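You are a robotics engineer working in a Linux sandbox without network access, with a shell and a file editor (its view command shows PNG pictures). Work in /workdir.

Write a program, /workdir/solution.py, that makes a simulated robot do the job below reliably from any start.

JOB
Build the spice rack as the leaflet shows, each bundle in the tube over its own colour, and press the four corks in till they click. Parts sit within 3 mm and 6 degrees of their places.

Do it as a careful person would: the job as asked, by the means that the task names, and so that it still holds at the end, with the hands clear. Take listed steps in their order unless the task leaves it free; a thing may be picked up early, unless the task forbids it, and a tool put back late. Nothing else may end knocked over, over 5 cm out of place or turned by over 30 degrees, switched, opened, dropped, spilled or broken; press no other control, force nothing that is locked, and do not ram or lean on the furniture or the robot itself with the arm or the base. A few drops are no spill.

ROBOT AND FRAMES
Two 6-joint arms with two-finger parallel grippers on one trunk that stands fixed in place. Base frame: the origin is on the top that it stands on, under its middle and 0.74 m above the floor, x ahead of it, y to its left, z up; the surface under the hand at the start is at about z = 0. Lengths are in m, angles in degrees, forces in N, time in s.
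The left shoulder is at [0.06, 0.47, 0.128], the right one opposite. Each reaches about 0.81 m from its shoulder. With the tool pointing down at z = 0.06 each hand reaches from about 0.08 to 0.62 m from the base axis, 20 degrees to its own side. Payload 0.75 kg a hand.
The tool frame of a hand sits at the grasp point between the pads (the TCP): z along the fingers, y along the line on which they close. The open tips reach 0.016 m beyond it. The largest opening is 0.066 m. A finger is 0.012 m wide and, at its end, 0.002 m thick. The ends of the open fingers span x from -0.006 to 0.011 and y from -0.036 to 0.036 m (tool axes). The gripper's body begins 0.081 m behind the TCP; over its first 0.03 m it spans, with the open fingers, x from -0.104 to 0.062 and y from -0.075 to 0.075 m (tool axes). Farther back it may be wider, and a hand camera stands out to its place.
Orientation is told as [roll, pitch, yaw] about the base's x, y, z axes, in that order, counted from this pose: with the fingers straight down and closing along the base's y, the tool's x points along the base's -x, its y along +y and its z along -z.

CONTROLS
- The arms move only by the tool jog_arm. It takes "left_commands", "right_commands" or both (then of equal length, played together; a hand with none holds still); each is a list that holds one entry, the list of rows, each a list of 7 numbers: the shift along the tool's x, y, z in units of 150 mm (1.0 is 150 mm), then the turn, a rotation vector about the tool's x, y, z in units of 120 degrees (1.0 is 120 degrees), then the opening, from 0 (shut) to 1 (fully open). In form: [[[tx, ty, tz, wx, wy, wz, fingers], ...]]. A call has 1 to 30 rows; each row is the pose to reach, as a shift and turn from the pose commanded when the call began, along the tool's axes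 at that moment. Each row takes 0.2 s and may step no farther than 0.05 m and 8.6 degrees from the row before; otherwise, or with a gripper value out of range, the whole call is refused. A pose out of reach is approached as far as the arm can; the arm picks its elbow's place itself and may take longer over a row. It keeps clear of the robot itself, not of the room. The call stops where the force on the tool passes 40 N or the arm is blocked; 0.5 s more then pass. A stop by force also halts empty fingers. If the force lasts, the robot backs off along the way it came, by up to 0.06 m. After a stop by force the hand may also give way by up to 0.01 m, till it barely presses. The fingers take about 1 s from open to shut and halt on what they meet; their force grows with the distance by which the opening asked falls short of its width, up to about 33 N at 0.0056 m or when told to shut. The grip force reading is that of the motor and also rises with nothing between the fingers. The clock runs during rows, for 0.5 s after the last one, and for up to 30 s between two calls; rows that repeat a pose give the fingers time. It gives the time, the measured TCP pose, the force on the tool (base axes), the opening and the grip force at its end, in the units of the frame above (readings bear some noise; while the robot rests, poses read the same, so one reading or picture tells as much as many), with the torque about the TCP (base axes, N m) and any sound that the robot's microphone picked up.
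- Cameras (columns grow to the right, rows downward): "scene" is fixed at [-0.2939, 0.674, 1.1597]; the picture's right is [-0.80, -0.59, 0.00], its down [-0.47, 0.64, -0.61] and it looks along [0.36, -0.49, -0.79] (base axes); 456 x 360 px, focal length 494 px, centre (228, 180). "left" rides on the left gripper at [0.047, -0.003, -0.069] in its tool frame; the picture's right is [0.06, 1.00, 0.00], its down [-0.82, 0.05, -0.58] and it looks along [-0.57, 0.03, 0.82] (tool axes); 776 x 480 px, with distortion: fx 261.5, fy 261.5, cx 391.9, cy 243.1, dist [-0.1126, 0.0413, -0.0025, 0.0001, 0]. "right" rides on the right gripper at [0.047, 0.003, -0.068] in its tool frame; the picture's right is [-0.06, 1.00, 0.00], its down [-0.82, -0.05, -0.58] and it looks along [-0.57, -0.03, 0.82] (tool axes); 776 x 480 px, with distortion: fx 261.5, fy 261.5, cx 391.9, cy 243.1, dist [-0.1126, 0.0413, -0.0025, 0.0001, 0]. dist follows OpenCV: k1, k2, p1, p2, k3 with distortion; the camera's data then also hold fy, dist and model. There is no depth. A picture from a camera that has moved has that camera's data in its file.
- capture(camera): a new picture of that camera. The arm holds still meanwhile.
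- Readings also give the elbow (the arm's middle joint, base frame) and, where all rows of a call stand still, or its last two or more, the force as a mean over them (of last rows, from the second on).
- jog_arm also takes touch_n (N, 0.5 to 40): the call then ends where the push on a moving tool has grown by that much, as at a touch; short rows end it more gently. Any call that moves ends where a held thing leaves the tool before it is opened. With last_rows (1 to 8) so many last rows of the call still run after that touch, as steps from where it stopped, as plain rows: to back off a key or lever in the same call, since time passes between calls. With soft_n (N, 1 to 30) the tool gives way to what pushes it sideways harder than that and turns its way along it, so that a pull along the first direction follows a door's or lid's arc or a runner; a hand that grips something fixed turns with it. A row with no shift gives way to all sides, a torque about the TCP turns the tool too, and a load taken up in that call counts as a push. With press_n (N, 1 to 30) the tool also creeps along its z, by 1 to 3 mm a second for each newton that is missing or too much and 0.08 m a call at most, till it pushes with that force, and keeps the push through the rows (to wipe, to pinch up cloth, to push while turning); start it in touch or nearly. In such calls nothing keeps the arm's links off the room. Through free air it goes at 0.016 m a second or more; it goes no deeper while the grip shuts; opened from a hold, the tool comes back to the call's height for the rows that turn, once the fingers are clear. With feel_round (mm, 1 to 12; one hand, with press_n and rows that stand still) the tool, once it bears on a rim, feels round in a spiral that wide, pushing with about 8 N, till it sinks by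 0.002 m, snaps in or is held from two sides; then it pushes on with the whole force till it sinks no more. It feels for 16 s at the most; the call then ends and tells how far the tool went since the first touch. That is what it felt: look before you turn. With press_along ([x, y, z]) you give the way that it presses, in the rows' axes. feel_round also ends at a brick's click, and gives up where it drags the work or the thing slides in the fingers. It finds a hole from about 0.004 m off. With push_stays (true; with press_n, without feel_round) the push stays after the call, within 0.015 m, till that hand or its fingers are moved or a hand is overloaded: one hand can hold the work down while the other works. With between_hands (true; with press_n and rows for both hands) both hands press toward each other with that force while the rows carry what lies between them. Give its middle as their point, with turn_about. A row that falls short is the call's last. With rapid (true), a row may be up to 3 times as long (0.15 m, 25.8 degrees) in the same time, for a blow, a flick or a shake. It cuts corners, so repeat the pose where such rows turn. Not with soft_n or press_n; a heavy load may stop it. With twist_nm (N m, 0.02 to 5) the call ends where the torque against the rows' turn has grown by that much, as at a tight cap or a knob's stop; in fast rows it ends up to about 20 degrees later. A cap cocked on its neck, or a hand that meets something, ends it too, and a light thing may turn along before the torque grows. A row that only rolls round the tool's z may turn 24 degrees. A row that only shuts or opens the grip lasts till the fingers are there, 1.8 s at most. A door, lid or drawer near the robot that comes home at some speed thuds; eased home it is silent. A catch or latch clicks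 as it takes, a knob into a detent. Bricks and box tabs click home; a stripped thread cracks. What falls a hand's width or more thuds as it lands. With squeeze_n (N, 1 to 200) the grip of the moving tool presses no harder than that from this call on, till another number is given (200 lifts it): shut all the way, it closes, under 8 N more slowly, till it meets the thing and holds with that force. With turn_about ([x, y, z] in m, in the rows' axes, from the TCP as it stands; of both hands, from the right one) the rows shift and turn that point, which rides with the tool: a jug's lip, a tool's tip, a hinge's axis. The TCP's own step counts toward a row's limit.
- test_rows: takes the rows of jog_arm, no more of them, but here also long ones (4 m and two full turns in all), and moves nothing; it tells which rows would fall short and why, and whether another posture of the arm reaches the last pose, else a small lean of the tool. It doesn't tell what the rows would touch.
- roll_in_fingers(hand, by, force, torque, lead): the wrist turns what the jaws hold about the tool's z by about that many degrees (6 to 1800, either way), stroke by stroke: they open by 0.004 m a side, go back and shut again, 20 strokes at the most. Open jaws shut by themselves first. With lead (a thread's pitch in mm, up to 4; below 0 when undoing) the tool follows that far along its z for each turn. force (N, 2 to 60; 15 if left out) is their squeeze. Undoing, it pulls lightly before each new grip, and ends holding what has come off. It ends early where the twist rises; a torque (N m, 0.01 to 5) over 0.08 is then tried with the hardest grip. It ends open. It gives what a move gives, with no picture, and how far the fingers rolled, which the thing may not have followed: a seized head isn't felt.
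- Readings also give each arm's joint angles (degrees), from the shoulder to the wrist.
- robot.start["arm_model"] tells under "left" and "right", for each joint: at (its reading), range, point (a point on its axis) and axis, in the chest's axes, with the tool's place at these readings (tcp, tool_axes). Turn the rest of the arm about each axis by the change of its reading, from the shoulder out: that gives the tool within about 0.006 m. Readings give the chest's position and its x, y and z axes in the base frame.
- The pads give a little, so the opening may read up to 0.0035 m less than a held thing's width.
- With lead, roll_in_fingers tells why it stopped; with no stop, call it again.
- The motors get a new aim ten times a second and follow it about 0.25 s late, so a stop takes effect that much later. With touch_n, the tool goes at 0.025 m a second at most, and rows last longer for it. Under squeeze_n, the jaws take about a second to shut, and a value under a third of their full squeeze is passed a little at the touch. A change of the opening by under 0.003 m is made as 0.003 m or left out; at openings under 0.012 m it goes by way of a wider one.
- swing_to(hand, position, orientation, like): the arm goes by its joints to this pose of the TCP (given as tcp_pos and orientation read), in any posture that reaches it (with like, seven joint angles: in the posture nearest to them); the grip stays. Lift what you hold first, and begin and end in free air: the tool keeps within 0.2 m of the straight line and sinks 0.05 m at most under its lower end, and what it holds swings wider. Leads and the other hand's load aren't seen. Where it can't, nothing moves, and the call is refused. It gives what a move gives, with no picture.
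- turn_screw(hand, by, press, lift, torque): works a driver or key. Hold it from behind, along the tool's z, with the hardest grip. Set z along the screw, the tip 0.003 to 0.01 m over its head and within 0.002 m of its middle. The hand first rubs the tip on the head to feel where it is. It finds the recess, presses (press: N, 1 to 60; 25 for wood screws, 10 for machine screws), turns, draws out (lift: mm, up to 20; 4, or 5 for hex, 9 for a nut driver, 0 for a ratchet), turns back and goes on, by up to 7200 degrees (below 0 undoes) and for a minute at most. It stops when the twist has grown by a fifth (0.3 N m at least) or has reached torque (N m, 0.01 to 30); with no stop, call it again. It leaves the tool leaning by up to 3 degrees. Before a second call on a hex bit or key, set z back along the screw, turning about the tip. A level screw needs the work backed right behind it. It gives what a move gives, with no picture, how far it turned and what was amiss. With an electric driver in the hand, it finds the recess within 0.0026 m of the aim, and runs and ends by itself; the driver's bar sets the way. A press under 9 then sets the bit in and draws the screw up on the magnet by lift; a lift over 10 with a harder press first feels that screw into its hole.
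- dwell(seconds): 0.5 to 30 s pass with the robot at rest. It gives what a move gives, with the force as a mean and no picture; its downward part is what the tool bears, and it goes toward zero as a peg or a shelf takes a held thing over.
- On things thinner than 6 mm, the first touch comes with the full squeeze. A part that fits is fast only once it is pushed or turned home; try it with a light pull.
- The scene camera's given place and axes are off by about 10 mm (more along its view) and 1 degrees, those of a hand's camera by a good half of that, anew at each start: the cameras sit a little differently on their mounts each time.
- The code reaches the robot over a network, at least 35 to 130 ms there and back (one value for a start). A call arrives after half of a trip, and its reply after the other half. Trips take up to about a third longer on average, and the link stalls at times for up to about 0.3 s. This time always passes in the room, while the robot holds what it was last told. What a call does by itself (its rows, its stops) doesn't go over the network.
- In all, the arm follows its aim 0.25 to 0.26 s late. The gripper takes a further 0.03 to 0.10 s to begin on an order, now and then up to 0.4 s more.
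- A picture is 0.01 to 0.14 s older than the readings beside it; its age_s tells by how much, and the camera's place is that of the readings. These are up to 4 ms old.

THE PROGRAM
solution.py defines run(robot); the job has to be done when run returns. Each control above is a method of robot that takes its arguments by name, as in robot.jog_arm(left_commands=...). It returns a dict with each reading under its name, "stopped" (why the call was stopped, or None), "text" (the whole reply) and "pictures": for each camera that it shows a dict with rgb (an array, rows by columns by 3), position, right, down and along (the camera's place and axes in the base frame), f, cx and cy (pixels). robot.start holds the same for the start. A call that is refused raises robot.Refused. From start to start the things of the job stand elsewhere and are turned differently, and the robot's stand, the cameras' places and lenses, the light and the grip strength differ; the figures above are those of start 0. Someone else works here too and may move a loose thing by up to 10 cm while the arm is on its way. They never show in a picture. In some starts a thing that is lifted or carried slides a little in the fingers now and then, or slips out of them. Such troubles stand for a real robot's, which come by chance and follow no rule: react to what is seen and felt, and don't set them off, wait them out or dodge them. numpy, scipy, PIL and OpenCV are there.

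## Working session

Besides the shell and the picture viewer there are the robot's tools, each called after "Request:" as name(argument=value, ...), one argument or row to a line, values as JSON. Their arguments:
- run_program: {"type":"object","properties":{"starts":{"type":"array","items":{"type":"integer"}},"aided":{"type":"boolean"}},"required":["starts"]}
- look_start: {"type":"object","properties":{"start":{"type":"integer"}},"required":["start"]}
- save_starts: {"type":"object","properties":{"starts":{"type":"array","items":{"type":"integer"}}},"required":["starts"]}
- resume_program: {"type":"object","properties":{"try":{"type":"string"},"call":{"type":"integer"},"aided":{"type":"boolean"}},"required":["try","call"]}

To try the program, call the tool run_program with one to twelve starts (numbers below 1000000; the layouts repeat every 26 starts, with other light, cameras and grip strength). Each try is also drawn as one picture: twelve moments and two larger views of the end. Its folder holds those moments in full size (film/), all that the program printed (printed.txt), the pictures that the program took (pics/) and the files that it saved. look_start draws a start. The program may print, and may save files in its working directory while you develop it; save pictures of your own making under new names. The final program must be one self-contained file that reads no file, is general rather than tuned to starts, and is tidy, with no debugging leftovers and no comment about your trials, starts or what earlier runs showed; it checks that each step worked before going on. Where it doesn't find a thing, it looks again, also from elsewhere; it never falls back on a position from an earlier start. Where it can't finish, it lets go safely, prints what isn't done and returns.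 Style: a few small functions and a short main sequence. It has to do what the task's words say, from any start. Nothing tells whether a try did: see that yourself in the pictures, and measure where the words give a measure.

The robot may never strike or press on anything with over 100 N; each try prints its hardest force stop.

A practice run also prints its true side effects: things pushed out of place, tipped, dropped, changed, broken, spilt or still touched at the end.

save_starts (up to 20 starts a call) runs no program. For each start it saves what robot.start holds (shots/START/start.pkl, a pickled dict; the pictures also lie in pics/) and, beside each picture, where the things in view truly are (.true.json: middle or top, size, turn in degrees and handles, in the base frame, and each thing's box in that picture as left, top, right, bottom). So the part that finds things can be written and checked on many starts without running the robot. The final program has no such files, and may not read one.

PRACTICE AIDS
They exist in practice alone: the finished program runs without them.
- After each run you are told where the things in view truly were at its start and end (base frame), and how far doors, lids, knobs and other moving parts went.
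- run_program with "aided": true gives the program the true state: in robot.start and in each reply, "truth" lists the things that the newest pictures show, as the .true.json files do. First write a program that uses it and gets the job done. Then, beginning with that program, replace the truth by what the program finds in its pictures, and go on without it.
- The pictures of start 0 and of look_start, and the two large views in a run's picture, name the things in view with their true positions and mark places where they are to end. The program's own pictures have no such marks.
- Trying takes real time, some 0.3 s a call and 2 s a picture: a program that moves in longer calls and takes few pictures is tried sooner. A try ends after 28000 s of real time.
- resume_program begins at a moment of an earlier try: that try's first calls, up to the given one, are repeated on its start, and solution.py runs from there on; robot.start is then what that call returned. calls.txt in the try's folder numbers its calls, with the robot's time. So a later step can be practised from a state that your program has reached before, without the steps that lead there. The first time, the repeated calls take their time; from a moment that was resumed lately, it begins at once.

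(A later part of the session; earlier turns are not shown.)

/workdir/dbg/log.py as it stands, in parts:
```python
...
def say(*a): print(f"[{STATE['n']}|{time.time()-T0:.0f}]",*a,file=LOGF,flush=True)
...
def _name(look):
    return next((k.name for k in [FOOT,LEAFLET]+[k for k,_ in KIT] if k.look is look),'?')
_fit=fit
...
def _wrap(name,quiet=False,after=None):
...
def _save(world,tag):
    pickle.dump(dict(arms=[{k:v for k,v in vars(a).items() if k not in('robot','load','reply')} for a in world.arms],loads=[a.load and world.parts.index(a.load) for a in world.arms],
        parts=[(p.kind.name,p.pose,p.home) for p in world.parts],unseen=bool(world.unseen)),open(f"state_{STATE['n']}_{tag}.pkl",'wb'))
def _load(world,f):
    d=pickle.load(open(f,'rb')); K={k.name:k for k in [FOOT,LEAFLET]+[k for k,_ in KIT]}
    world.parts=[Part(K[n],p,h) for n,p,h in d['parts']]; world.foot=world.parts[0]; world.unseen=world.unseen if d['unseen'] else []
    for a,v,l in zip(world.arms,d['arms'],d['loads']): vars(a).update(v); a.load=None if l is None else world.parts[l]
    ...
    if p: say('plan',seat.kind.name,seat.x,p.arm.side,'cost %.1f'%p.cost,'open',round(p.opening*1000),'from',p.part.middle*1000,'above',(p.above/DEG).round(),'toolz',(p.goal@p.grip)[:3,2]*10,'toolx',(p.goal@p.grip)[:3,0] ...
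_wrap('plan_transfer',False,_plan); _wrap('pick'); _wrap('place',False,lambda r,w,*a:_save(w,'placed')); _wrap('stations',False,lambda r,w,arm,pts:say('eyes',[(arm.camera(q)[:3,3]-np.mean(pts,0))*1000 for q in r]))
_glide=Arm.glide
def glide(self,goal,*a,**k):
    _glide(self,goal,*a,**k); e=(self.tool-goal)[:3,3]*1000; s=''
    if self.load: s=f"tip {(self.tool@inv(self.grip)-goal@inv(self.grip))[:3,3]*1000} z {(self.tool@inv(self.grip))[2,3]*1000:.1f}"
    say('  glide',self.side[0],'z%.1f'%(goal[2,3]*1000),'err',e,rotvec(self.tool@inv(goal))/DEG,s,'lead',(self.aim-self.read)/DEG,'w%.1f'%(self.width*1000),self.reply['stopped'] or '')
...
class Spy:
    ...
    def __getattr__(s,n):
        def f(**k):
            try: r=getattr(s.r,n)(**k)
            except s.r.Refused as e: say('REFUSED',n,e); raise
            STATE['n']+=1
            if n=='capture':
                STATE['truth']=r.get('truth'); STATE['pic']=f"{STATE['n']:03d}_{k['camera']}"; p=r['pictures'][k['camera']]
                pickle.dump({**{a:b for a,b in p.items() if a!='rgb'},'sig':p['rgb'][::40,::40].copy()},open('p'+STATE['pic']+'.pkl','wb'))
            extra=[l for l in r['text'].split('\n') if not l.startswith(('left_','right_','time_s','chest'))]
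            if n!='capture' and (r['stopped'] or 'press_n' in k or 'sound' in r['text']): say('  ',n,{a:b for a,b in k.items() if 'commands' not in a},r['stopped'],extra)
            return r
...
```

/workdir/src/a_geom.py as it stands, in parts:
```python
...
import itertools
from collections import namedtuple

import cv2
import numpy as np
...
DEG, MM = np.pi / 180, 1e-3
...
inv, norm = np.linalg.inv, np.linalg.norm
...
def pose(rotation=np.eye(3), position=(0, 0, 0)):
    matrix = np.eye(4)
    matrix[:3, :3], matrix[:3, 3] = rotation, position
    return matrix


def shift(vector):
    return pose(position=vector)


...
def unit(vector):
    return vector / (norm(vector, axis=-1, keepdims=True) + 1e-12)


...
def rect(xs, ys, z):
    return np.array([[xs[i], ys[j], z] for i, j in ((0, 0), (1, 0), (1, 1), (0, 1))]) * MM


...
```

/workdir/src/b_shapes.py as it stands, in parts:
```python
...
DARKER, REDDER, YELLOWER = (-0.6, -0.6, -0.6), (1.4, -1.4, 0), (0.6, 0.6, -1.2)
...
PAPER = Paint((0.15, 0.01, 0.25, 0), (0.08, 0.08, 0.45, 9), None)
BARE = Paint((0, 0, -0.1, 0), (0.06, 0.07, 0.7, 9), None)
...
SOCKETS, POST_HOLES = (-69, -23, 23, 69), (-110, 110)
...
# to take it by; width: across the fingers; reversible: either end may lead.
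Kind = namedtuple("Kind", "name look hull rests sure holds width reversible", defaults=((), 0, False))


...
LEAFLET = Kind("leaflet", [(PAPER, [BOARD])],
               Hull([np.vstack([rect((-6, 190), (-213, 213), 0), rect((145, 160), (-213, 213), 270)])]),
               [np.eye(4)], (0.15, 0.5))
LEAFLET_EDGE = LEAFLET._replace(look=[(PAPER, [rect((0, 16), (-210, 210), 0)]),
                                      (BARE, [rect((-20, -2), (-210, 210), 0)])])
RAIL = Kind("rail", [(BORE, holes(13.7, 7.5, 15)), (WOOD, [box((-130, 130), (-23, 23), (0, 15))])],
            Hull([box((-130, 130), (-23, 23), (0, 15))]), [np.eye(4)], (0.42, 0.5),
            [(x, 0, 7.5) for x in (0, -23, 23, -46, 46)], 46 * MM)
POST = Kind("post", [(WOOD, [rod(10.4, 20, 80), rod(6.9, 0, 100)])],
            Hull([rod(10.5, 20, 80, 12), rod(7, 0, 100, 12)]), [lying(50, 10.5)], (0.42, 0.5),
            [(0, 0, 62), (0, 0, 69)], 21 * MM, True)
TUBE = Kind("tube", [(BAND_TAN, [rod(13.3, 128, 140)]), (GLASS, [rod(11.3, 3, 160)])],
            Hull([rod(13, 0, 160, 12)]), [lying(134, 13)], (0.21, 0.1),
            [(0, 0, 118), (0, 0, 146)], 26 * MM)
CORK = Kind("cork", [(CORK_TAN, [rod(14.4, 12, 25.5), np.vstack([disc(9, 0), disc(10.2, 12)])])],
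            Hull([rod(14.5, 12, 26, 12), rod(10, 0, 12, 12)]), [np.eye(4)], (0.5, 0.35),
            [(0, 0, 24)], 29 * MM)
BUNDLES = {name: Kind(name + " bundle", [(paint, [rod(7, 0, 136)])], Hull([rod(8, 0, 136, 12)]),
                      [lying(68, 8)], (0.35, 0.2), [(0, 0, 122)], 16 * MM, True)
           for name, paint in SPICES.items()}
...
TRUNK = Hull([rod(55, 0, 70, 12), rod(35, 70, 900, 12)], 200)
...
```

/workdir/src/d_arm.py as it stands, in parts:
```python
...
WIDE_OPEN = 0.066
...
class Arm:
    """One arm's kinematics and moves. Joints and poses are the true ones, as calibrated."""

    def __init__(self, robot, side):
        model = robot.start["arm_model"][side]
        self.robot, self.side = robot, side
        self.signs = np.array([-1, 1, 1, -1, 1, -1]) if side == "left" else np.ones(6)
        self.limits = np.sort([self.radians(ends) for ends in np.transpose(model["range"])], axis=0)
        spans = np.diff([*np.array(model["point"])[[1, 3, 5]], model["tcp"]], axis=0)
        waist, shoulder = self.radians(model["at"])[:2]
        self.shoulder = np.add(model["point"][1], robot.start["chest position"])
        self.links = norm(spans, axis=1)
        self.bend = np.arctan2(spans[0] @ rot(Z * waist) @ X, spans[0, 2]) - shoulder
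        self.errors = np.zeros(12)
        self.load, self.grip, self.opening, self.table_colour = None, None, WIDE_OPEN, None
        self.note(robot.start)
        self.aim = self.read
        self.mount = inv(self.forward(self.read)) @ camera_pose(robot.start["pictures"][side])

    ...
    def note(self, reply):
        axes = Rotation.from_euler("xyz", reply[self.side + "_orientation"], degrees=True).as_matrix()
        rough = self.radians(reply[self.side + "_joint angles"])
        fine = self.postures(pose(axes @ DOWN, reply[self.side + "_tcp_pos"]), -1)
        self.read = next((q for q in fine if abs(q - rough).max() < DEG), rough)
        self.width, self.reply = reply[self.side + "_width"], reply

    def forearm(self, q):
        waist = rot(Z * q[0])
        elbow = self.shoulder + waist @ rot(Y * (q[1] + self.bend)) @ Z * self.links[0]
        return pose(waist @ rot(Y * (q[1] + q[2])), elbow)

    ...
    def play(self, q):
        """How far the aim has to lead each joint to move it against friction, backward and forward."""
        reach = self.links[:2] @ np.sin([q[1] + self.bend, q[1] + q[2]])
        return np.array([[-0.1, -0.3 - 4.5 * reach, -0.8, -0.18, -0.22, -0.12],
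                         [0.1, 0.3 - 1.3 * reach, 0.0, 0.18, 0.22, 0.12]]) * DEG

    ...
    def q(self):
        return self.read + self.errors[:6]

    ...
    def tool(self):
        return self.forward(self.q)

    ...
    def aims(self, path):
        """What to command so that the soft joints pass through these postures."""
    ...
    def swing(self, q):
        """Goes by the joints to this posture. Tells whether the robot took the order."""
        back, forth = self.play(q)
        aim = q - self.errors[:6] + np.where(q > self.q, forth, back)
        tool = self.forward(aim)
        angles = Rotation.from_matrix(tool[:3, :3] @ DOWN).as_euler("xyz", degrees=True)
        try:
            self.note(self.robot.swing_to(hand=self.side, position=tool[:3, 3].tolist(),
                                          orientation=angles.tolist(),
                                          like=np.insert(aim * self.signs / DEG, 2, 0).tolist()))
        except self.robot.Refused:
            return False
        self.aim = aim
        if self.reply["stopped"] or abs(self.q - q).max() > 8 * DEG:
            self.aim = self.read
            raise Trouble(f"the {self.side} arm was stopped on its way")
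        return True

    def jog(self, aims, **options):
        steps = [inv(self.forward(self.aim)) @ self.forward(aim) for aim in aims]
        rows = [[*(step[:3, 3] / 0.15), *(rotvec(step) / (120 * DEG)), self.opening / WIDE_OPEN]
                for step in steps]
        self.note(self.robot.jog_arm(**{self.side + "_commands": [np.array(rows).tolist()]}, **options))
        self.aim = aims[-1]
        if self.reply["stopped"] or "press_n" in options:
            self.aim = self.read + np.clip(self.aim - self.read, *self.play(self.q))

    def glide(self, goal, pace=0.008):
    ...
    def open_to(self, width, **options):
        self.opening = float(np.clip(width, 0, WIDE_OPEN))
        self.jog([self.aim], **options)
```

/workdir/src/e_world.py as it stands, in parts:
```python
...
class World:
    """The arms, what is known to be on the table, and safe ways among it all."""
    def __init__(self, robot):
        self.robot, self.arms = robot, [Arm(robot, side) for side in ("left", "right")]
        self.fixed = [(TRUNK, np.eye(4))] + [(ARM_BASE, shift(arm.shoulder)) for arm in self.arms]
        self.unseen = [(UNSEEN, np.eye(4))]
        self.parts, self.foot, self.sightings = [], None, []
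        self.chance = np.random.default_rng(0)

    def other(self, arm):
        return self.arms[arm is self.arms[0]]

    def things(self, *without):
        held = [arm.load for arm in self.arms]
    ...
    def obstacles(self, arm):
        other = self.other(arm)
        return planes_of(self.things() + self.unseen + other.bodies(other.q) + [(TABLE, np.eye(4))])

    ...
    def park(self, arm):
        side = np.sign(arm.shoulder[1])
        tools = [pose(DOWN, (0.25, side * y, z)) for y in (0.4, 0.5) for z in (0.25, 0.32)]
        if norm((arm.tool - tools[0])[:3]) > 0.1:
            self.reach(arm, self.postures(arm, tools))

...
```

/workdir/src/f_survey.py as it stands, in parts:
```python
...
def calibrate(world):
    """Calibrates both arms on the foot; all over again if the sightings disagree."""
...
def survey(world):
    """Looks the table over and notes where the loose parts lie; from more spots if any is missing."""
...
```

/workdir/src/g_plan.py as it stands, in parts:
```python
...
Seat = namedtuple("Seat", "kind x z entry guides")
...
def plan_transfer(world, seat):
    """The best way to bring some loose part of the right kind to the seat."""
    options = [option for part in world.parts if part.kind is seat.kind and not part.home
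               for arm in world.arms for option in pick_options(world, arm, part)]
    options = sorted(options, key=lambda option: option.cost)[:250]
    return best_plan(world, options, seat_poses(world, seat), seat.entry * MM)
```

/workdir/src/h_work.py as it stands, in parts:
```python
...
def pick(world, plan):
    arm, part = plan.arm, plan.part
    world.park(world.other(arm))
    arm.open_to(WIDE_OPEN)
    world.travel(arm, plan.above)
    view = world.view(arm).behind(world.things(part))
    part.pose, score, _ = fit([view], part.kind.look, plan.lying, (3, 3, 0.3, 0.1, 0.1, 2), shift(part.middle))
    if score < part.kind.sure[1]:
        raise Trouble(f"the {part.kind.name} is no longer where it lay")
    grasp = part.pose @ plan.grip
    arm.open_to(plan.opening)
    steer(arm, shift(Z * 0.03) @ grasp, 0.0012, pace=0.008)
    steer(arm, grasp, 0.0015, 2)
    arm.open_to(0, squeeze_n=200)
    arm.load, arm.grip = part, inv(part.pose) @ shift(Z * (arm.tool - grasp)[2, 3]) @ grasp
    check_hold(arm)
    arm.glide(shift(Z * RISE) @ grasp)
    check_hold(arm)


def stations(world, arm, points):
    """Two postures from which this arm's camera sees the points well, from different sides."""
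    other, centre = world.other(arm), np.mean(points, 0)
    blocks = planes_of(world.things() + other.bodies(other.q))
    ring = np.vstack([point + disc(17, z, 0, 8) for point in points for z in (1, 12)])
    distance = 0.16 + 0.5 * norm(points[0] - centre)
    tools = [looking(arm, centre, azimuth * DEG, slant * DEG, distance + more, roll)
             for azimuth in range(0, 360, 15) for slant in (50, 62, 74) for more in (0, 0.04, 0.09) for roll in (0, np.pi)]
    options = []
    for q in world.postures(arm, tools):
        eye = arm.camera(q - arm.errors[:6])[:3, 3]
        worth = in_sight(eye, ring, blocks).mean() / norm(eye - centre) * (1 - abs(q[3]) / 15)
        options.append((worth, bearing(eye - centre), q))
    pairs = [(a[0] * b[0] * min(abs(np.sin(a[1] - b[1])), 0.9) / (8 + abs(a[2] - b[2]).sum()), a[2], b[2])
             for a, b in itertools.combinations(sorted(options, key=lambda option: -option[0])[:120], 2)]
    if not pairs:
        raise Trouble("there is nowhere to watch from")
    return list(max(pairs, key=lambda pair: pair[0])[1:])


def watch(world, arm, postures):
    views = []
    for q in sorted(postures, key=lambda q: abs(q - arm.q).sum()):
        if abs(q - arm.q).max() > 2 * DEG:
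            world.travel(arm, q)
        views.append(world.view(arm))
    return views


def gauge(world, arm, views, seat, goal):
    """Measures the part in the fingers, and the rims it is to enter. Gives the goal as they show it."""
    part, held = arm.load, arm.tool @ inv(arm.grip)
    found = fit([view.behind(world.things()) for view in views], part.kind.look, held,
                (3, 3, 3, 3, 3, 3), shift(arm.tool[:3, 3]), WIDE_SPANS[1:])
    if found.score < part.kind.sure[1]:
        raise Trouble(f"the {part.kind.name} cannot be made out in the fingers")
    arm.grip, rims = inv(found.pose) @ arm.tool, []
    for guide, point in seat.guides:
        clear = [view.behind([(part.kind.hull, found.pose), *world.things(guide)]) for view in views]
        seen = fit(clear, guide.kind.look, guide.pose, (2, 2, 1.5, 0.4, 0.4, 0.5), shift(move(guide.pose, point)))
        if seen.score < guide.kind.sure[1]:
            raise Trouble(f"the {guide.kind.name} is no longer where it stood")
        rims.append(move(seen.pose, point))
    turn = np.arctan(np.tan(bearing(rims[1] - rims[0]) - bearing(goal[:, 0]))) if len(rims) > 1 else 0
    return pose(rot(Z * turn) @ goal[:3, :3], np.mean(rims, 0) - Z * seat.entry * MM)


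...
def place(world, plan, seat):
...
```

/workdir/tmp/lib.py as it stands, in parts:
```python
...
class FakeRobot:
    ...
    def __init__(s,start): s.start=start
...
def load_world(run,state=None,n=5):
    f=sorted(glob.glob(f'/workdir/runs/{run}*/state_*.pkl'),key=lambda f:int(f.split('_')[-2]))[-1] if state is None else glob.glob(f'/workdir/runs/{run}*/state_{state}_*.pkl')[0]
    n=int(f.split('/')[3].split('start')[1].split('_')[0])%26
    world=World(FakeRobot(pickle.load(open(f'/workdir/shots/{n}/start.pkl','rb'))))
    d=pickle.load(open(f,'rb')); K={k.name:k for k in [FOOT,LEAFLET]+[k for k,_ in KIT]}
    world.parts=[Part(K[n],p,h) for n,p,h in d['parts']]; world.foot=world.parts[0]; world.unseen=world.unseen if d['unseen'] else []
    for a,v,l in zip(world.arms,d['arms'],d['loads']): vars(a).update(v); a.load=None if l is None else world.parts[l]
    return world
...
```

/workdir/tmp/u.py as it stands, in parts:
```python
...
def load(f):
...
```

View /workdir/tmp/m.png

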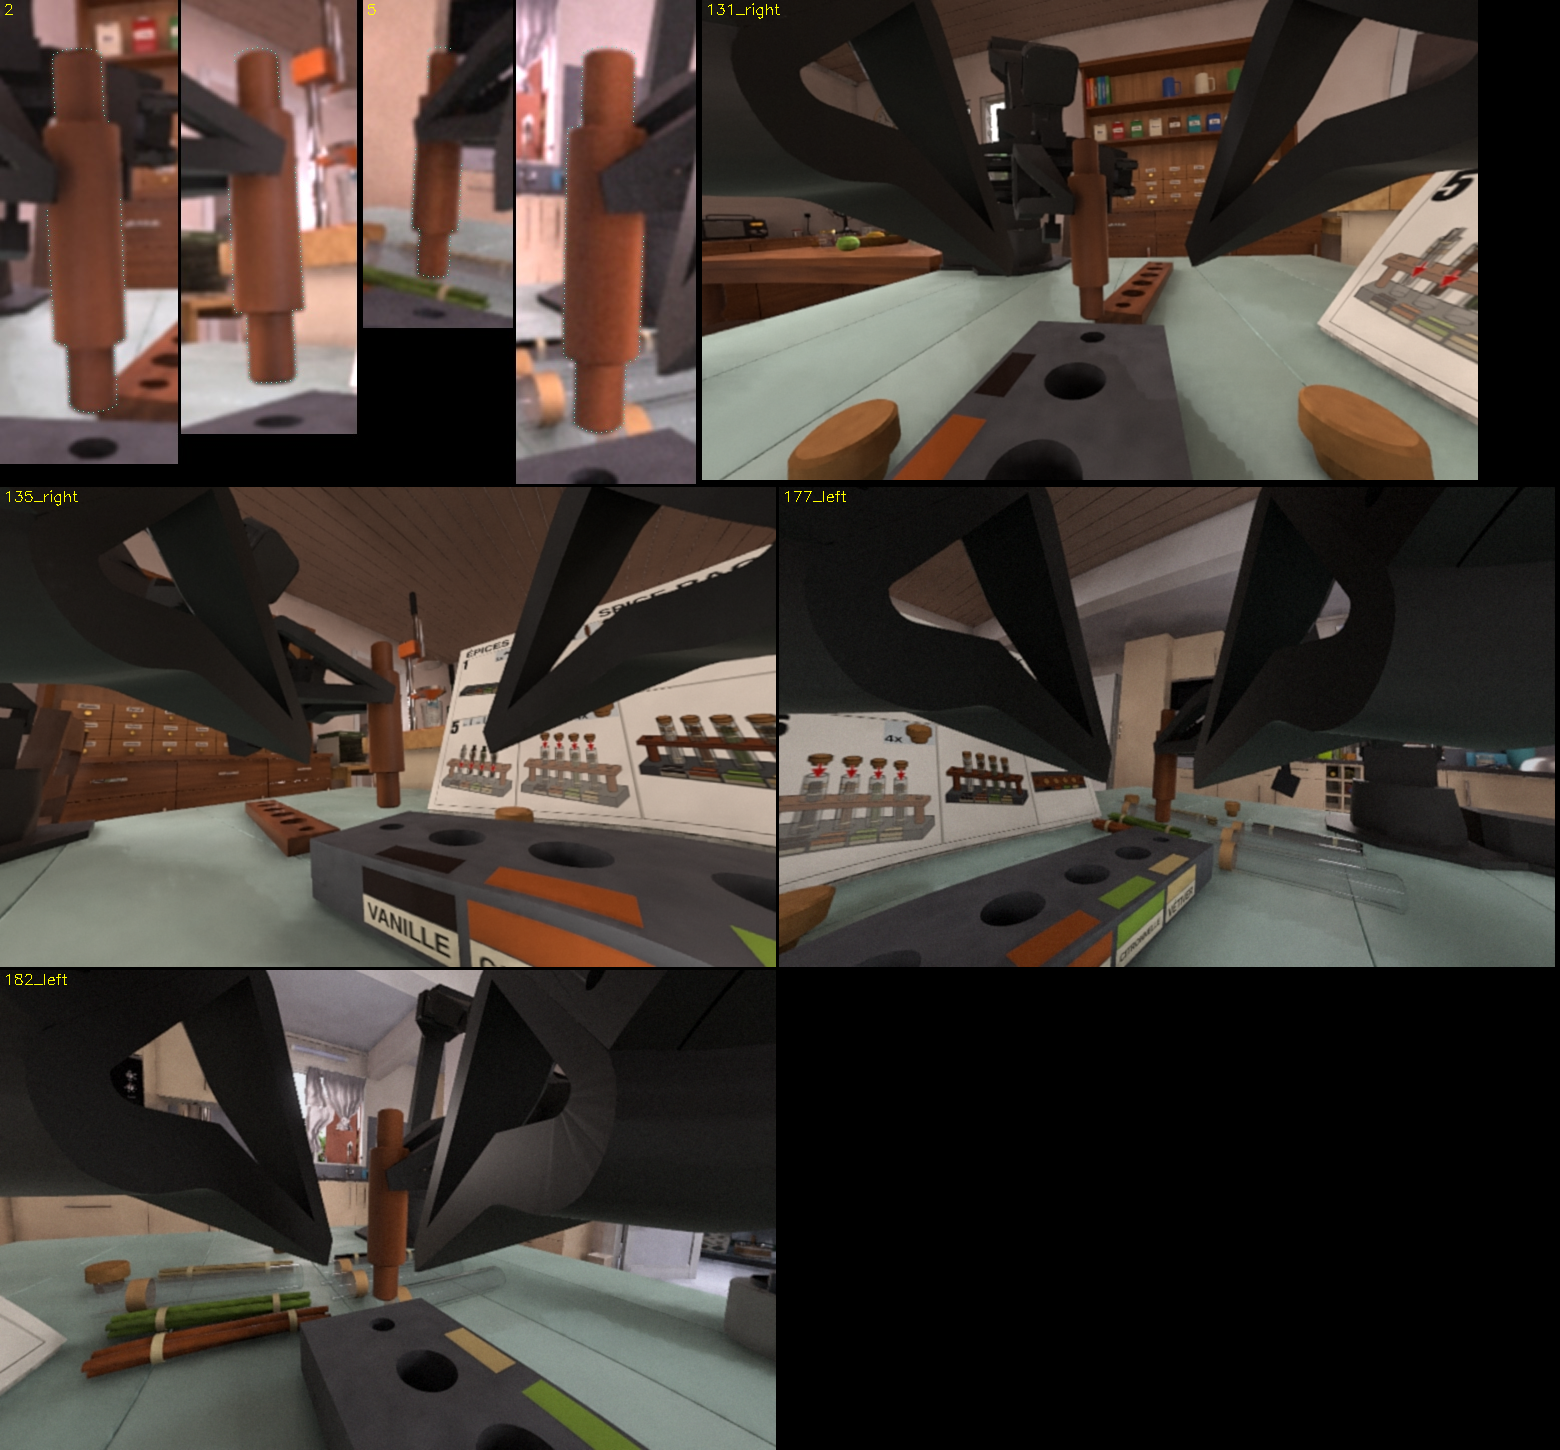

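```bash
cd /workdir && python - <<'E'
s=open('src/d_arm.py').read()
s=s.replace('''    def __init__(self, robot, side):
        model = robot.start["arm_model"][side]
        self.robot, self.side = robot, side
''','''    def __init__(self, robot, side):
        model = robot.start["arm_model"][side]
        self.robot, self.side, self.partner = robot, side, None
''')
s=s.replace('''    def forearm(self''','''    def call(self, control, **arguments):
        reply = getattr(self.robot, control)(**arguments)
        self.note(reply)
        self.partner.note(reply)

    def forearm(self''')
s=s.replace('''            self.note(self.robot.swing_to(hand=self.side, position=tool[:3, 3].tolist(),
                                          orientation=angles.tolist(),
                                          like=np.insert(aim * self.signs / DEG, 2, 0).tolist()))
''','''            self.call("swing_to", hand=self.side, position=tool[:3, 3].tolist(), orientation=angles.tolist(),
                      like=np.insert(aim * self.signs / DEG, 2, 0).tolist())
''')
s=s.replace('''self.note(self.robot.jog_arm(**{self.side + "_commands": [np.array(rows).tolist()]}, **options))''','''self.call("jog_arm", **{self.side + "_commands": [np.array(rows).tolist()]}, **options)''')
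s=s.replace('''        self.aim = aims[-1]
        if self.reply["stopped"] or "press_n" in options:
            self.aim = self.read + np.clip(self.aim - self.read, *self.play(self.q))
''','''        self.aim = self.read if self.reply["stopped"] or "press_n" in options else aims[-1]
''')
s=s.replace('''        self.opening = float(np.clip(width, 0, WIDE_OPEN))
        self.jog([self.aim], **options)''','''        if width != self.opening:
            self.opening = width
            self.jog([self.aim], **options)''')
open('src/d_arm.py','w').write(s)
s=open('src/e_world.py').read()
s=s.replace('''    def other(self, arm):
        return self.arms[arm is self.arms[0]]

''','').replace("self.other(arm)","arm.partner")
s=s.replace('''        self.fixed = [(TRUNK''','''        self.arms[0].partner, self.arms[1].partner = self.arms[::-1]
        self.fixed = [(TRUNK''').replace("self.parts, self.foot, self.sightings = [], None, []","self.parts, self.foot, self.sightings, self.built = [], None, [], {}")
open('src/e_world.py','w').write(s)
for f in ('f_survey','h_work'):
    s=open(f'src/{f}.py').read().replace("world.other(arm)","arm.partner"); open(f'src/{f}.py','w').write(s)
s=open('src/h_work.py').read()
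s=s.replace("for slant in (50, 62, 74) for more","for slant in (35, 45, 55, 65) for more")
s=s.replace("/ norm(eye - centre) * (1 - abs(q[3]) / 15)","/ norm(eye - centre) * (1 - abs(q[3]) / 15)\n        worth *= 1.3 - abs(unit(eye - centre)[2] - 0.7)")
s=s.replace("    views = []\n    for q in sorted(postures","    views = []\n    arm.open_to(WIDE_OPEN)\n    for q in sorted(postures")
s=s.replace("for view in views], part.kind.look, held,","for view in views], in_air(part.kind.look), held,")
s=s.replace('''def gauge(''','''def in_air(look):
    """The look of a part against any background."""
    return [(paint._replace(edge=None) if paint.edge == REDDER else paint, pieces) for paint, pieces in look]


def gauge(''')
open('src/h_work.py','w').write(s)
s=open('dbg/log.py').read()
s=s.replace("if k.look is look","if k.look[0][1] is look[0][1]").replace("if k not in('robot','load','reply')","if k not in('robot','load','reply','partner')")
s=s.replace("unseen=bool(world.unseen))","unseen=bool(world.unseen),built={(k.name,x):world.parts.index(p) for (k,x),p in world.built.items()})")
s=s.replace("    for a,v,l in zip(world.arms,d['arms']","    world.built={(K[k],x):world.parts[i] for (k,x),i in d.get('built',{}).items()}\n    for a,v,l in zip(world.arms,d['arms']")
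s=s.replace("_wrap('place',False,lambda r,w,*a:_save(w,'placed'))","_wrap('fill',False,lambda r,w,*a:_save(w,'placed')); _wrap('place')")
s=s.replace("extra=[l for l in r['text'].split('\\n') if not l.startswith(('left_','right_','time_s','chest'))]","extra=[l for l in r['text'].split('\\n') if not l.startswith(('left_','right_','time_s','chest','stopped')) and 'joints allow' not in l]")
s=s.replace("r['stopped'],extra)","(r['stopped'] or '')[17:90],extra)")
open('dbg/log.py','w').write(s)
s=open('src/b_shapes.py').read()
s=s.replace('''Kind = namedtuple("Kind", "name look hull rests sure holds width reversible", defaults=((), 0, False))
''','''@dataclass(eq=False)
class Kind:
    name: str
    look: list
    hull: Hull
    rests: list
    sure: tuple
    holds: list = ()
    width: float = 0
    reversible: bool = False
''').replace("LEAFLET._replace(look=[(PAPER, [rect((0, 16), (-210, 210), 0)]),\n                                      (BARE","replace(LEAFLET, look=[(PAPER, [rect((0, 16), (-210, 210), 0)]),\n                                      (BARE")
open('src/b_shapes.py','w').write(s)
s=open('src/a_geom.py').read().replace("from collections import namedtuple\n","from collections import namedtuple\nfrom dataclasses import dataclass, replace\n"); open('src/a_geom.py','w').write(s)
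s=open('tmp/lib.py').read().replace("    for a,v,l in zip(world.arms,d['arms']","    world.built={(K[k],x):world.parts[i] for (k,x),i in d.get('built',{}).items()}\n    for a,v,l in zip(world.arms,d['arms']"); open('tmp/lib.py','w').write(s)
E
cat > src/i_job.py <<'E'


# ---------------------------------------------------------------- the job

def seat_for(world, kind, x):
    foot, built = world.foot, world.built
    if kind is POST:
        return Seat(kind, x, 13, 20, [(foot, np.array([x, 0, 33]) * MM)])
    if kind is RAIL:
        return Seat(kind, x, 93, 20, [(built[POST, hole], Z * 0.1) for hole in POST_HOLES])
    if kind is TUBE:
        rail = built[RAIL, 0]
        return Seat(kind, x, 13, 95, [(rail, np.array([x * np.sign(rail.pose[:, 0] @ foot.pose[:, 0]), 0, 15]) * MM)])
    z = 161 if kind is CORK else 64
    return Seat(kind, x, z, 173 - z, [(built[TUBE, x], Z * 0.16)])


def fill(world, kind, x):
    seat = seat_for(world, kind, x)
    plan = plan_transfer(world, seat)
    pick(world, plan)
    world.built[kind, x] = place(world, plan, seat)


def label_order(world):
    return list(BUNDLES.values())


def steps(world):
    return [*((POST, x) for x in POST_HOLES), (RAIL, 0), *((TUBE, x) for x in SOCKETS),
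            *zip(label_order(world), SOCKETS), *((CORK, x) for x in SOCKETS)]


def build(world):
    for kind, x in steps(world):
        if (kind, x) not in world.built:
            fill(world, kind, x)


def run(robot):
    world = World(robot)
    calibrate(world)
    survey(world)
    build(world)
    for arm in world.arms:
        world.park(arm)
E
cat > res.py <<'E'
"""res.py RUN CALL [dbg...]: builds a solution that resumes from the state saved at that call"""
import glob,sys,subprocess
f=glob.glob(f'/workdir/runs/{sys.argv[1]}*/state_{sys.argv[2]}_*.pkl')[0]; n=int(f.split('/')[3].split('start')[1].split('_')[0])
open('/workdir/dbg/resume.py','w').write(f'''
def _run(robot):
    robot.start=pickle.load(open('/workdir/shots/{n%26}/start.pkl','rb')); world=World(robot); _load(world,'{f}'); STATE['n']={sys.argv[2]}; STATE['world']=world
    build(world)
    for arm in world.arms: world.park(arm)
''')
subprocess.run(['python','build.py','log','resume']+sys.argv[3:]); print(f)
E
cat > dbg/peck.py <<'E'
def insert(world, arm, seat, goal, posts):
    entry=seat.entry*MM; g=np.random.default_rng(0); Arm.glide=_glide
    def over(h,o=np.zeros(3)): return shift(Z*(entry+h)+o)@goal@arm.grip
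    def tip(): return ((arm.tool@inv(arm.grip)-goal)[:3,3]-Z*entry)*1000
    for i in range(40):
        o=np.r_[g.normal(0,.0005,2),0]*(i>=20)
        arm.glide(over(.008,o),.002); a=tip(); arm.glide(over(.005,o),.002); b=tip(); arm.glide(over(.002,o),.002); c=tip()
        arm.glide(over(-.004,o),.002); say('peck',o[:2]*1000,a,b,c,tip(),'lead',(arm.aim-arm.read)/DEG)
    raise SystemExit
_watch=watch
def watch(world,arm,postures):
    a=arm.partner.tool; v=_watch(world,arm,postures); say('drift',(arm.partner.tool-a)[:3,3]*1000); return v
E
python res.py 018 92 peck
```

```text
1260 lines
/workdir/runs/018_start5/state_92_survey.pkl
```

Request:
resume_program(
  try="018_start5",
  call=92,
  aided=true,
)

```text
start 5: the program ran to its end; ended at 388 s after 185 calls; force stops 0; side effects: rack post1 is still touched; picture: runs/019_start5/film.png
truly, at the start (base frame, m): basalt foot middle [0.298, -0.024, 0.017], turned -90.0 degrees; rack post middle [0.222, 0.263, 0.011], turned 19.0 degrees; rack post middle [0.231, -0.408, 0.011], turned -127.0 degrees; rack rail middle [0.328, 0.302, 0.008], turned 78.0 degrees; spice tube middle [0.215, -0.28, 0.013], turned 90.0 degrees; spice tube middle [0.215, -0.24, 0.013], turned 90.0 degrees; spice tube middle [0.2, -0.191, 0.013], turned 92.0 degrees; spice tube middle [0.395, -0.28, 0.013], turned 90.0 degrees; vanilla bundle middle [0.194, -0.326, 0.008], turned 82.0 degrees; cinnamon bundle middle [0.378, -0.2, 0.008], turned 91.0 degrees; lemongrass bundle middle [0.385, -0.236, 0.008], turned 88.0 degrees; vetiver bundle middle [0.384, -0.334, 0.008], turned 85.0 degrees; tube cork middle [0.32, -0.427, 0.013], turned 164.0 degrees; tube cork middle [0.49, -0.339, 0.013], turned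 28.0 degrees; tube cork middle [0.404, 0.051, 0.013], turned 105.0 degrees; tube cork middle [0.213, 0.012, 0.013], turned -54.0 degrees
truly, at the end (base frame, m): basalt foot middle [0.298, -0.024, 0.017], turned -90.0 degrees; rack post middle [0.294, 0.095, 0.08], turned 21.0 degrees; rack rail middle [0.328, 0.302, 0.008], turned 78.0 degrees; spice tube middle [0.215, -0.28, 0.013], turned 90.0 degrees; spice tube middle [0.215, -0.24, 0.013], turned 90.0 degrees; spice tube middle [0.2, -0.191, 0.013], turned 92.0 degrees; spice tube middle [0.395, -0.28, 0.013], turned 90.0 degrees; vanilla bundle middle [0.194, -0.326, 0.008], turned 82.0 degrees; cinnamon bundle middle [0.378, -0.2, 0.008], turned 91.0 degrees; lemongrass bundle middle [0.385, -0.236, 0.008], turned 88.0 degrees; vetiver bundle middle [0.384, -0.334, 0.008], turned 85.0 degrees; tube cork middle [0.32, -0.427, 0.013], turned 164.0 degrees; tube cork middle [0.49, -0.339, 0.013], turned 28.0 degrees; tube cork middle [0.404, 0.051, 0.013], turned 105.0 degrees; tube cork middle [0.213, 0.012, 0.013], turned -54.0 degrees; spice rack leaflet middle [0.568, -0.03, 0.133], turned -90.0 degrees
```

```bash
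cd /workdir; ls; ls runs | tail -5; cut -c1-200 runs/019_start5/log.txt | head -120; cat runs/019_start5/printed.txt | tail -20
```

```text
build.py
dbg
dev
pics
res.py
runs
shots
solution.py
src
start0
tmp
016_start17
016_start21
017_start5
018_start5
019_start5
[92|109] fill
[92|109] plan_transfer
[92|110] plan post -110 left cost 1.1 open 37 from [223.5 260.9  10.1] above [-56.   3. 117.   4.  74.  13.] toolz [ 4.9 -8.3 -2.6] toolx [-1.3  2.2 -9.7] grip [-8.   0.  71.1]
[92|110] pick
[94|112]   view 094_left
[94|112]   fit#1 post 0.91 d [ 0.2  0.7 -0. ] [-0.  -0.   0.2] sd [0.1 0.2 0.3 0.1 0.1 0.1]
[96|114]   glide l z48.5 err [-0.2  0.7  0.9] [-0.4 -0.4 -0.2]  lead [ 0.2  0.5 -0.5  0.   0.2 -0.1] w36.9 
[97|115]   glide l z18.5 err [ 0.3  1.3 -2.2] [0.1 0.1 0. ]  lead [-0.1  0.2 -0.2  0.2  0.1 -0.3] w36.9 
[98|116]   glide l z18.5 err [ 0.4 -0.2 -1.1] [-0.1 -0.2  0.2]  lead [-0.1 -1.9 -0.9  0.2  0.6 -0.1] w36.9 
[100|119]   glide l z78.5 err [-0.3 -2.4  1.5] [-0.6 -0.2 -0.3] tip [ 0.1 -2.4  0.7] z 71.2 lead [ 0.1 -1.7 -0.7  0.   0.6 -0.1] w19.5 
[100|119] place
[105|128]   glide l z118.1 err [-0.2  0.3 -1.5] [0.3 0.2 0.4] tip [-0.4  0.7 -1.6] z 45.4 lead [ 0.1  0.1  0.1  0.2 -1.   0. ] w19.5 
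[106|129]   glide l z118.1 err [ 0.3 -0.6  1.5] [-0.3 -0.2 -0.3] tip [ 0.5 -1.   1.5] z 48.5 lead [-0.  -1.4 -0.7 -0.3 -0.6  0.2] w19.5 
[106|129] stations
[106|130] eyes [array([  58.8, -119.4,   86.3]), array([-61.4, -65.1, 135.4])]
[108|134]   view 108_right
[113|146]   view 113_right
[113|146] drift [ 1.4 -1.1  4. ]
[113|146]   fit#2 post 0.84 d [ 0.2  0.1 -1. ] [0.1 0.4 1.4] sd [0.3 0.2 0.2 0.2 0.1 2. ]
[113|146]   fit#3 foot 0.92 d [ 0.5 -0.2  0. ] [-0.2  0.  -0.1] sd [0.1 0.1 0.1 0.1 0.1 0.1]
[114|148]   glide l z115.1 err [-0.3 -0.9  1.5] [ 0.1 -0.2 -0.1] tip [-0.1 -0.8  1.5] z 44.5 lead [ 0.2  0.2  0.2  0.2 -0.9 -0.3] w19.5 
[115|149]   glide l z112.1 err [-0.1  0.3 -0.6] [-0.2  0.1  0.2] tip [-0.2  0.  -0.6] z 39.4 lead [ 0.3  0.   0.   0.1 -0.5 -0.3] w19.5 
[116|150]   glide l z110.1 err [ 1.3 -0.8 -0.3] [-0.2 -0.1  0.2] tip [ 1.4 -1.  -0.3] z 37.8 lead [ 0.3 -0.3 -0.6  0.4 -0.1  0. ] w19.5 
[117|151]   glide l z108.1 err [-0.2 -0.  -1. ] [ 0.2  0.  -0.2] tip [-0.3  0.1 -1. ] z 35.0 lead [-0.2 -0.1  0.  -0.1 -0.3  0.2] w19.5 
[121|157] peck [ 0. -0.] [-0.  -1.5  4.6] [0.3 0.1 6.7] [-0.6 -1.   3.7] [ 0.2  0.3 -3.8] lead [ 0.2  0.1 -0.  -0.5 -0.3  0.2]
[125|162] peck [0. 0.] [ 0.3 -0.3  5.5] [-0.3 -0.6  2.6] [0.7 0.7 0.6] [-0.3  0.6 -4.4] lead [ 0.   0.1  0.2  0.2 -1.   0.2]
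[129|168] peck [-0.  0.] [-0.1  0.6  5.3] [-1.  -0.5  5. ] [-1.2  0.8  1.9] [-0.6 -4.1  1. ] lead [ 0.5  0.5 -0.6  0.4 -0.4  0. ]
[133|174] peck [0. 0.] [1.4 1.9 5. ] [0.1 0.9 3.9] [-0.4 -0.6  2. ] [-0.3 -0.1 -3.7] lead [ 0.  -0.  -0.  -0.1 -0.4  0.1]
[137|180] peck [-0. -0.] [0.3 0.7 6. ] [-0.2  0.5  3.8] [-1.1  0.5  0.8] [ 0.6 -0.7 -2.5] lead [-0.1  0.1  0.  -0.7 -0.6  0.5]
[141|186] peck [-0.  0.] [ 1.  -0.   5.5] [-1.2  0.1  3.1] [-1.7  0.1  1. ] [-0.3 -0.3 -4.5] lead [ 0.2  0.   0.1  0.  -1.1 -0.1]
[145|192] peck [-0. -0.] [ 0.8 -0.1  5. ] [-1.2 -0.2  4.8] [ 0.8 -0.7  1.7] [-0.4 -0.1 -2.5] lead [ 0.2  0.1  0.1 -0.2 -0.3  0.1]
[149|198] peck [-0. -0.] [-0.5 -0.4  6.2] [ 0.9 -0.5  5.3] [-1.3  0.4  1.2] [ 0.2 -0.  -4.8] lead [ 0.2 -0.2  0.1 -0.1 -0.6  0.1]
[153|204] peck [-0. -0.] [-1.4 -0.8  5.1] [-0.7  1.   3.1] [-0.5 -0.2  2.2] [ 0.6 -0.9  0.1] lead [ 0.3  0.4 -0.1 -0.  -0.   0.1]
[157|210] peck [0. 0.] [2.3 1.4 4.4] [ 1.3 -0.   8.5] [-1.1 -0.5  2.5] [-0.8  0.2 -5.6] lead [ 0.3 -0.   0.   0.4 -0.6 -0.3]
[161|217] peck [-0.  0.] [0.3 0.5 4.2] [-0.   1.2  4.5] [-0.8 -0.3  1.2] [ 1.1 -3.1  0.9] lead [ 0.2  0.2  0.2 -0.3 -0.  -0. ]
[165|222] peck [-0.  0.] [ 0.8 -0.1  4.8] [ 0.6 -0.1  9.5] [-0.2  0.2  1.6] [ 1.4 -2.4  0.7] lead [ 0.   0.2 -0.6  0.3  0.3  0. ]
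[169|228] peck [0. 0.] [-0.3  0.1  4.8] [-0.1  0.3  2.5] [1.4 1.1 1. ] [ 2.3 -1.6  0.8] lead [-0.2  0.2  0.2  0.7  0.3 -0.5]
[173|233] peck [-0. -0.] [-0.5  0.   3.5] [-0.3 -0.1  7.3] [-1.9 -0.7  1.6] [ 0.9 -2.   0.7] lead [ 0.3  0.2 -0.7 -0.3  0.4  0.3]
[177|239] peck [-0.  0.] [-0.2  0.1  2.8] [-2.  -1.1  7.9] [1.  1.3 1.8] [ 2.1 -1.2  0.9] lead [-0.1  0.4  0.1  0.7 -0.3 -0.5]
[181|244] peck [-0. -0.] [-3.  -1.3  4.5] [ 2.2 -1.1  4.4] [1.3 0.1 1.2] [ 1.3 -0.1  0.8] lead [-0.2  0.5  0.   0.1  0.  -0.1]
[185|249] peck [-0.  0.] [-1.1  0.2  5.8] [1.3 0.5 5.1] [-1.2 -0.6  1.7] [ 1.1 -1.4  0.6] lead [ 0.4  0.2 -0.1  0.3  0.5 -0.1]
[189|254] peck [0. 0.] [1.1 1.1 3. ] [0.5 0.3 6. ] [-0.8  0.3  0.7] [ 1.5 -2.8  0.3] lead [-0.1  0.2 -0.4 -0.1 -0.2  0.3]
[193|260] peck [-0. -0.] [-1.9  0.4  4.6] [-0.2  0.6  4.4] [0.7 1.4 0.6] [ 2.4 -2.3  0.5] lead [-0.1 -0.   0.1 -0.   0.3 -0.3]
[197|266] peck [0. 0.] [ 0.2 -1.5  4.6] [ 0.2 -1.5  6.8] [-1.8 -0.5  0.8] [ 0.8 -3.1  0.3] lead [ 0.2  0.2 -0.5  0.4 -0.  -0. ]
[201|272] peck [-0.6  0.8] [-1.9  1.5  4.5] [0.2 1.  3.9] [-0.8  0.3  1. ] [ 0.4 -1.2  0.6] lead [ 0.3  0.3  0.3  0.5 -0.2 -0.1]
[205|278] peck [0.7 0.4] [0.3 0.5 4.5] [ 0.5 -0.1  3.5] [0.7 0.8 0.4] [ 1.7 -0.4  0.4] lead [-0.2  0.4  0.1  0.1  0.1  0.2]
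[209|284] peck [ 0.1 -0.2] [-0.6 -1.5  3.6] [-0.2 -1.2  7.9] [-0.1 -0.3  0.3] [ 0.4 -1.7  0.4] lead [ 0.3  0.5  0.1  0.6 -0.2 -0.3]
[213|289] peck [0.7 1. ] [0.6 0.4 6.5] [1.6 1.4 4.1] [0.3 2.1 1.1] [ 0.9 -0.6  0. ] lead [ 0.3  0.4 -0.   0.6 -0.4 -0.2]
[217|294] peck [0.9 0.7] [1.6 0.2 4.8] [1.9 0.2 4.6] [0.7 1.2 0.3] [ 1.8 -0.1 -0.4] lead [-0.4  0.3  0.2 -0.6 -0.3  0.4]
[221|299] peck [ 0.2 -0.6] [-0.8 -0.4  5.8] [-0.9 -0.2  4.4] [-0.8 -0.1  0.7] [ 1.5 -1.6 -0.5] lead [ 0.2  0.4  0.1 -0.2 -0.6  0.4]
[225|305] peck [-0.   0.3] [0.8 0.  3.6] [ 1.1 -0.5  8.3] [0.1 0.7 0.7] [ 0.7 -0.1 -0.6] lead [ 0.   0.5  0.2  0.6 -0.5 -0.3]
[229|311] peck [-0.6  0.2] [ 0.1 -0.7  3.6] [ 1.3 -0.1  8.7] [-2.3 -0.1  1.5] [-1.  -2.5 -1. ] lead [ 0.4  0.1 -0.6  0.3 -0.  -0.3]
[233|316] peck [0.2 0.3] [0.9 0.3 5.5] [-0.3  0.4  4.1] [0.4 0.6 2.3] [ 1.5 -0.6 -1.5] lead [ 0.   0.1  0.1 -0.1 -0.2  0.2]
[237|322] peck [-0.6 -0.3] [ 1.1 -0.   5.9] [-1.6 -0.9  4.2] [-3.1 -0.5  2.3] [-0.2 -0.6 -1.5] lead [ 0.6  0.5 -0.2  0.9 -0.5 -0.4]
[241|328] peck [-0.2 -0.6] [1.5 1.5 3.4] [ 1.6 -1.6  9.3] [ 0.2 -1.3  0.7] [ 0.1 -2.2 -2.3] lead [ 0.3  0.   0.2  0.7 -0.1 -0.4]
[245|334] peck [ 0.9 -0.2] [ 0.2 -1.5  5.6] [0.8 0.5 4. ] [-0.2 -1.1  1.9] [ 2.2 -0.3 -2.2] lead [ 0.2  0.  -0.  -0.2 -0.1  0. ]
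[249|339] peck [ 0.2 -0.1] [ 0.2 -0.7  6. ] [-0.8 -0.2  3.4] [-2.4 -0.8  1.4] [ 1.6 -0.4 -2.3] lead [ 0.4  0.  -0.   0.1 -0.3  0.2]
[253|345] peck [0.8 0.7] [2.  0.8 4.8] [1.  0.3 2.2] [ 0.   1.6 -1.3] [ 0.6  0.7 -3.6] lead [-0.2  0.   0.  -0.4 -0.2  0.5]
[257|350] peck [ 0.3 -1.1] [-0.  -0.7  3.9] [ 0.8 -0.5  5.1] [-0.8 -0.7  1.1] [-2.1 -2.3 -3.3] lead [ 0.5  0.2 -0.8  0.7 -0.5 -0.4]
[261|356] peck [0.  0.3] [ 0.4 -0.4  5.4] [ 0.3 -0.7  7.9] [-0.1  0.8  1.6] [ 0.2  0.6 -3.7] lead [-0.1 -0.1 -0.  -0.3 -0.1  0.1]
[265|360] peck [ 0.5 -0.3] [-1.9 -0.6  5.1] [ 1.4 -0.7  5. ] [-0.5 -0.   1.5] [ 1.7  0.2 -3.5] lead [ 0.3  0.1 -0.   0.5 -0.5 -0.4]
[269|365] peck [ 0.9 -0.7] [ 1.9 -0.5  4.3] [ 0.1 -1.5  2.1] [-1.1 -1.  -0.2] [ 0.6 -0.2 -4. ] lead [ 0.5  0.2  0.2  0.9 -1.  -0.1]
[273|371] peck [-0.3  0.5] [-1.3  2.7  2.9] [-1.   0.8  3.1] [-1.3 -1.1  2.2] [ 1.8  1.  -2.8] lead [ 0.   0.1  0.1 -0.3 -0.7  0.1]
[277|375] peck [0. 1.] [-2.8 -0.1  3.9] [-0.   1.7  3.3] [0.2 2.  0.9] [ 0.1  1.6 -3.8] lead [-0.   0.2 -0.   0.2 -0.8  0.2]
```

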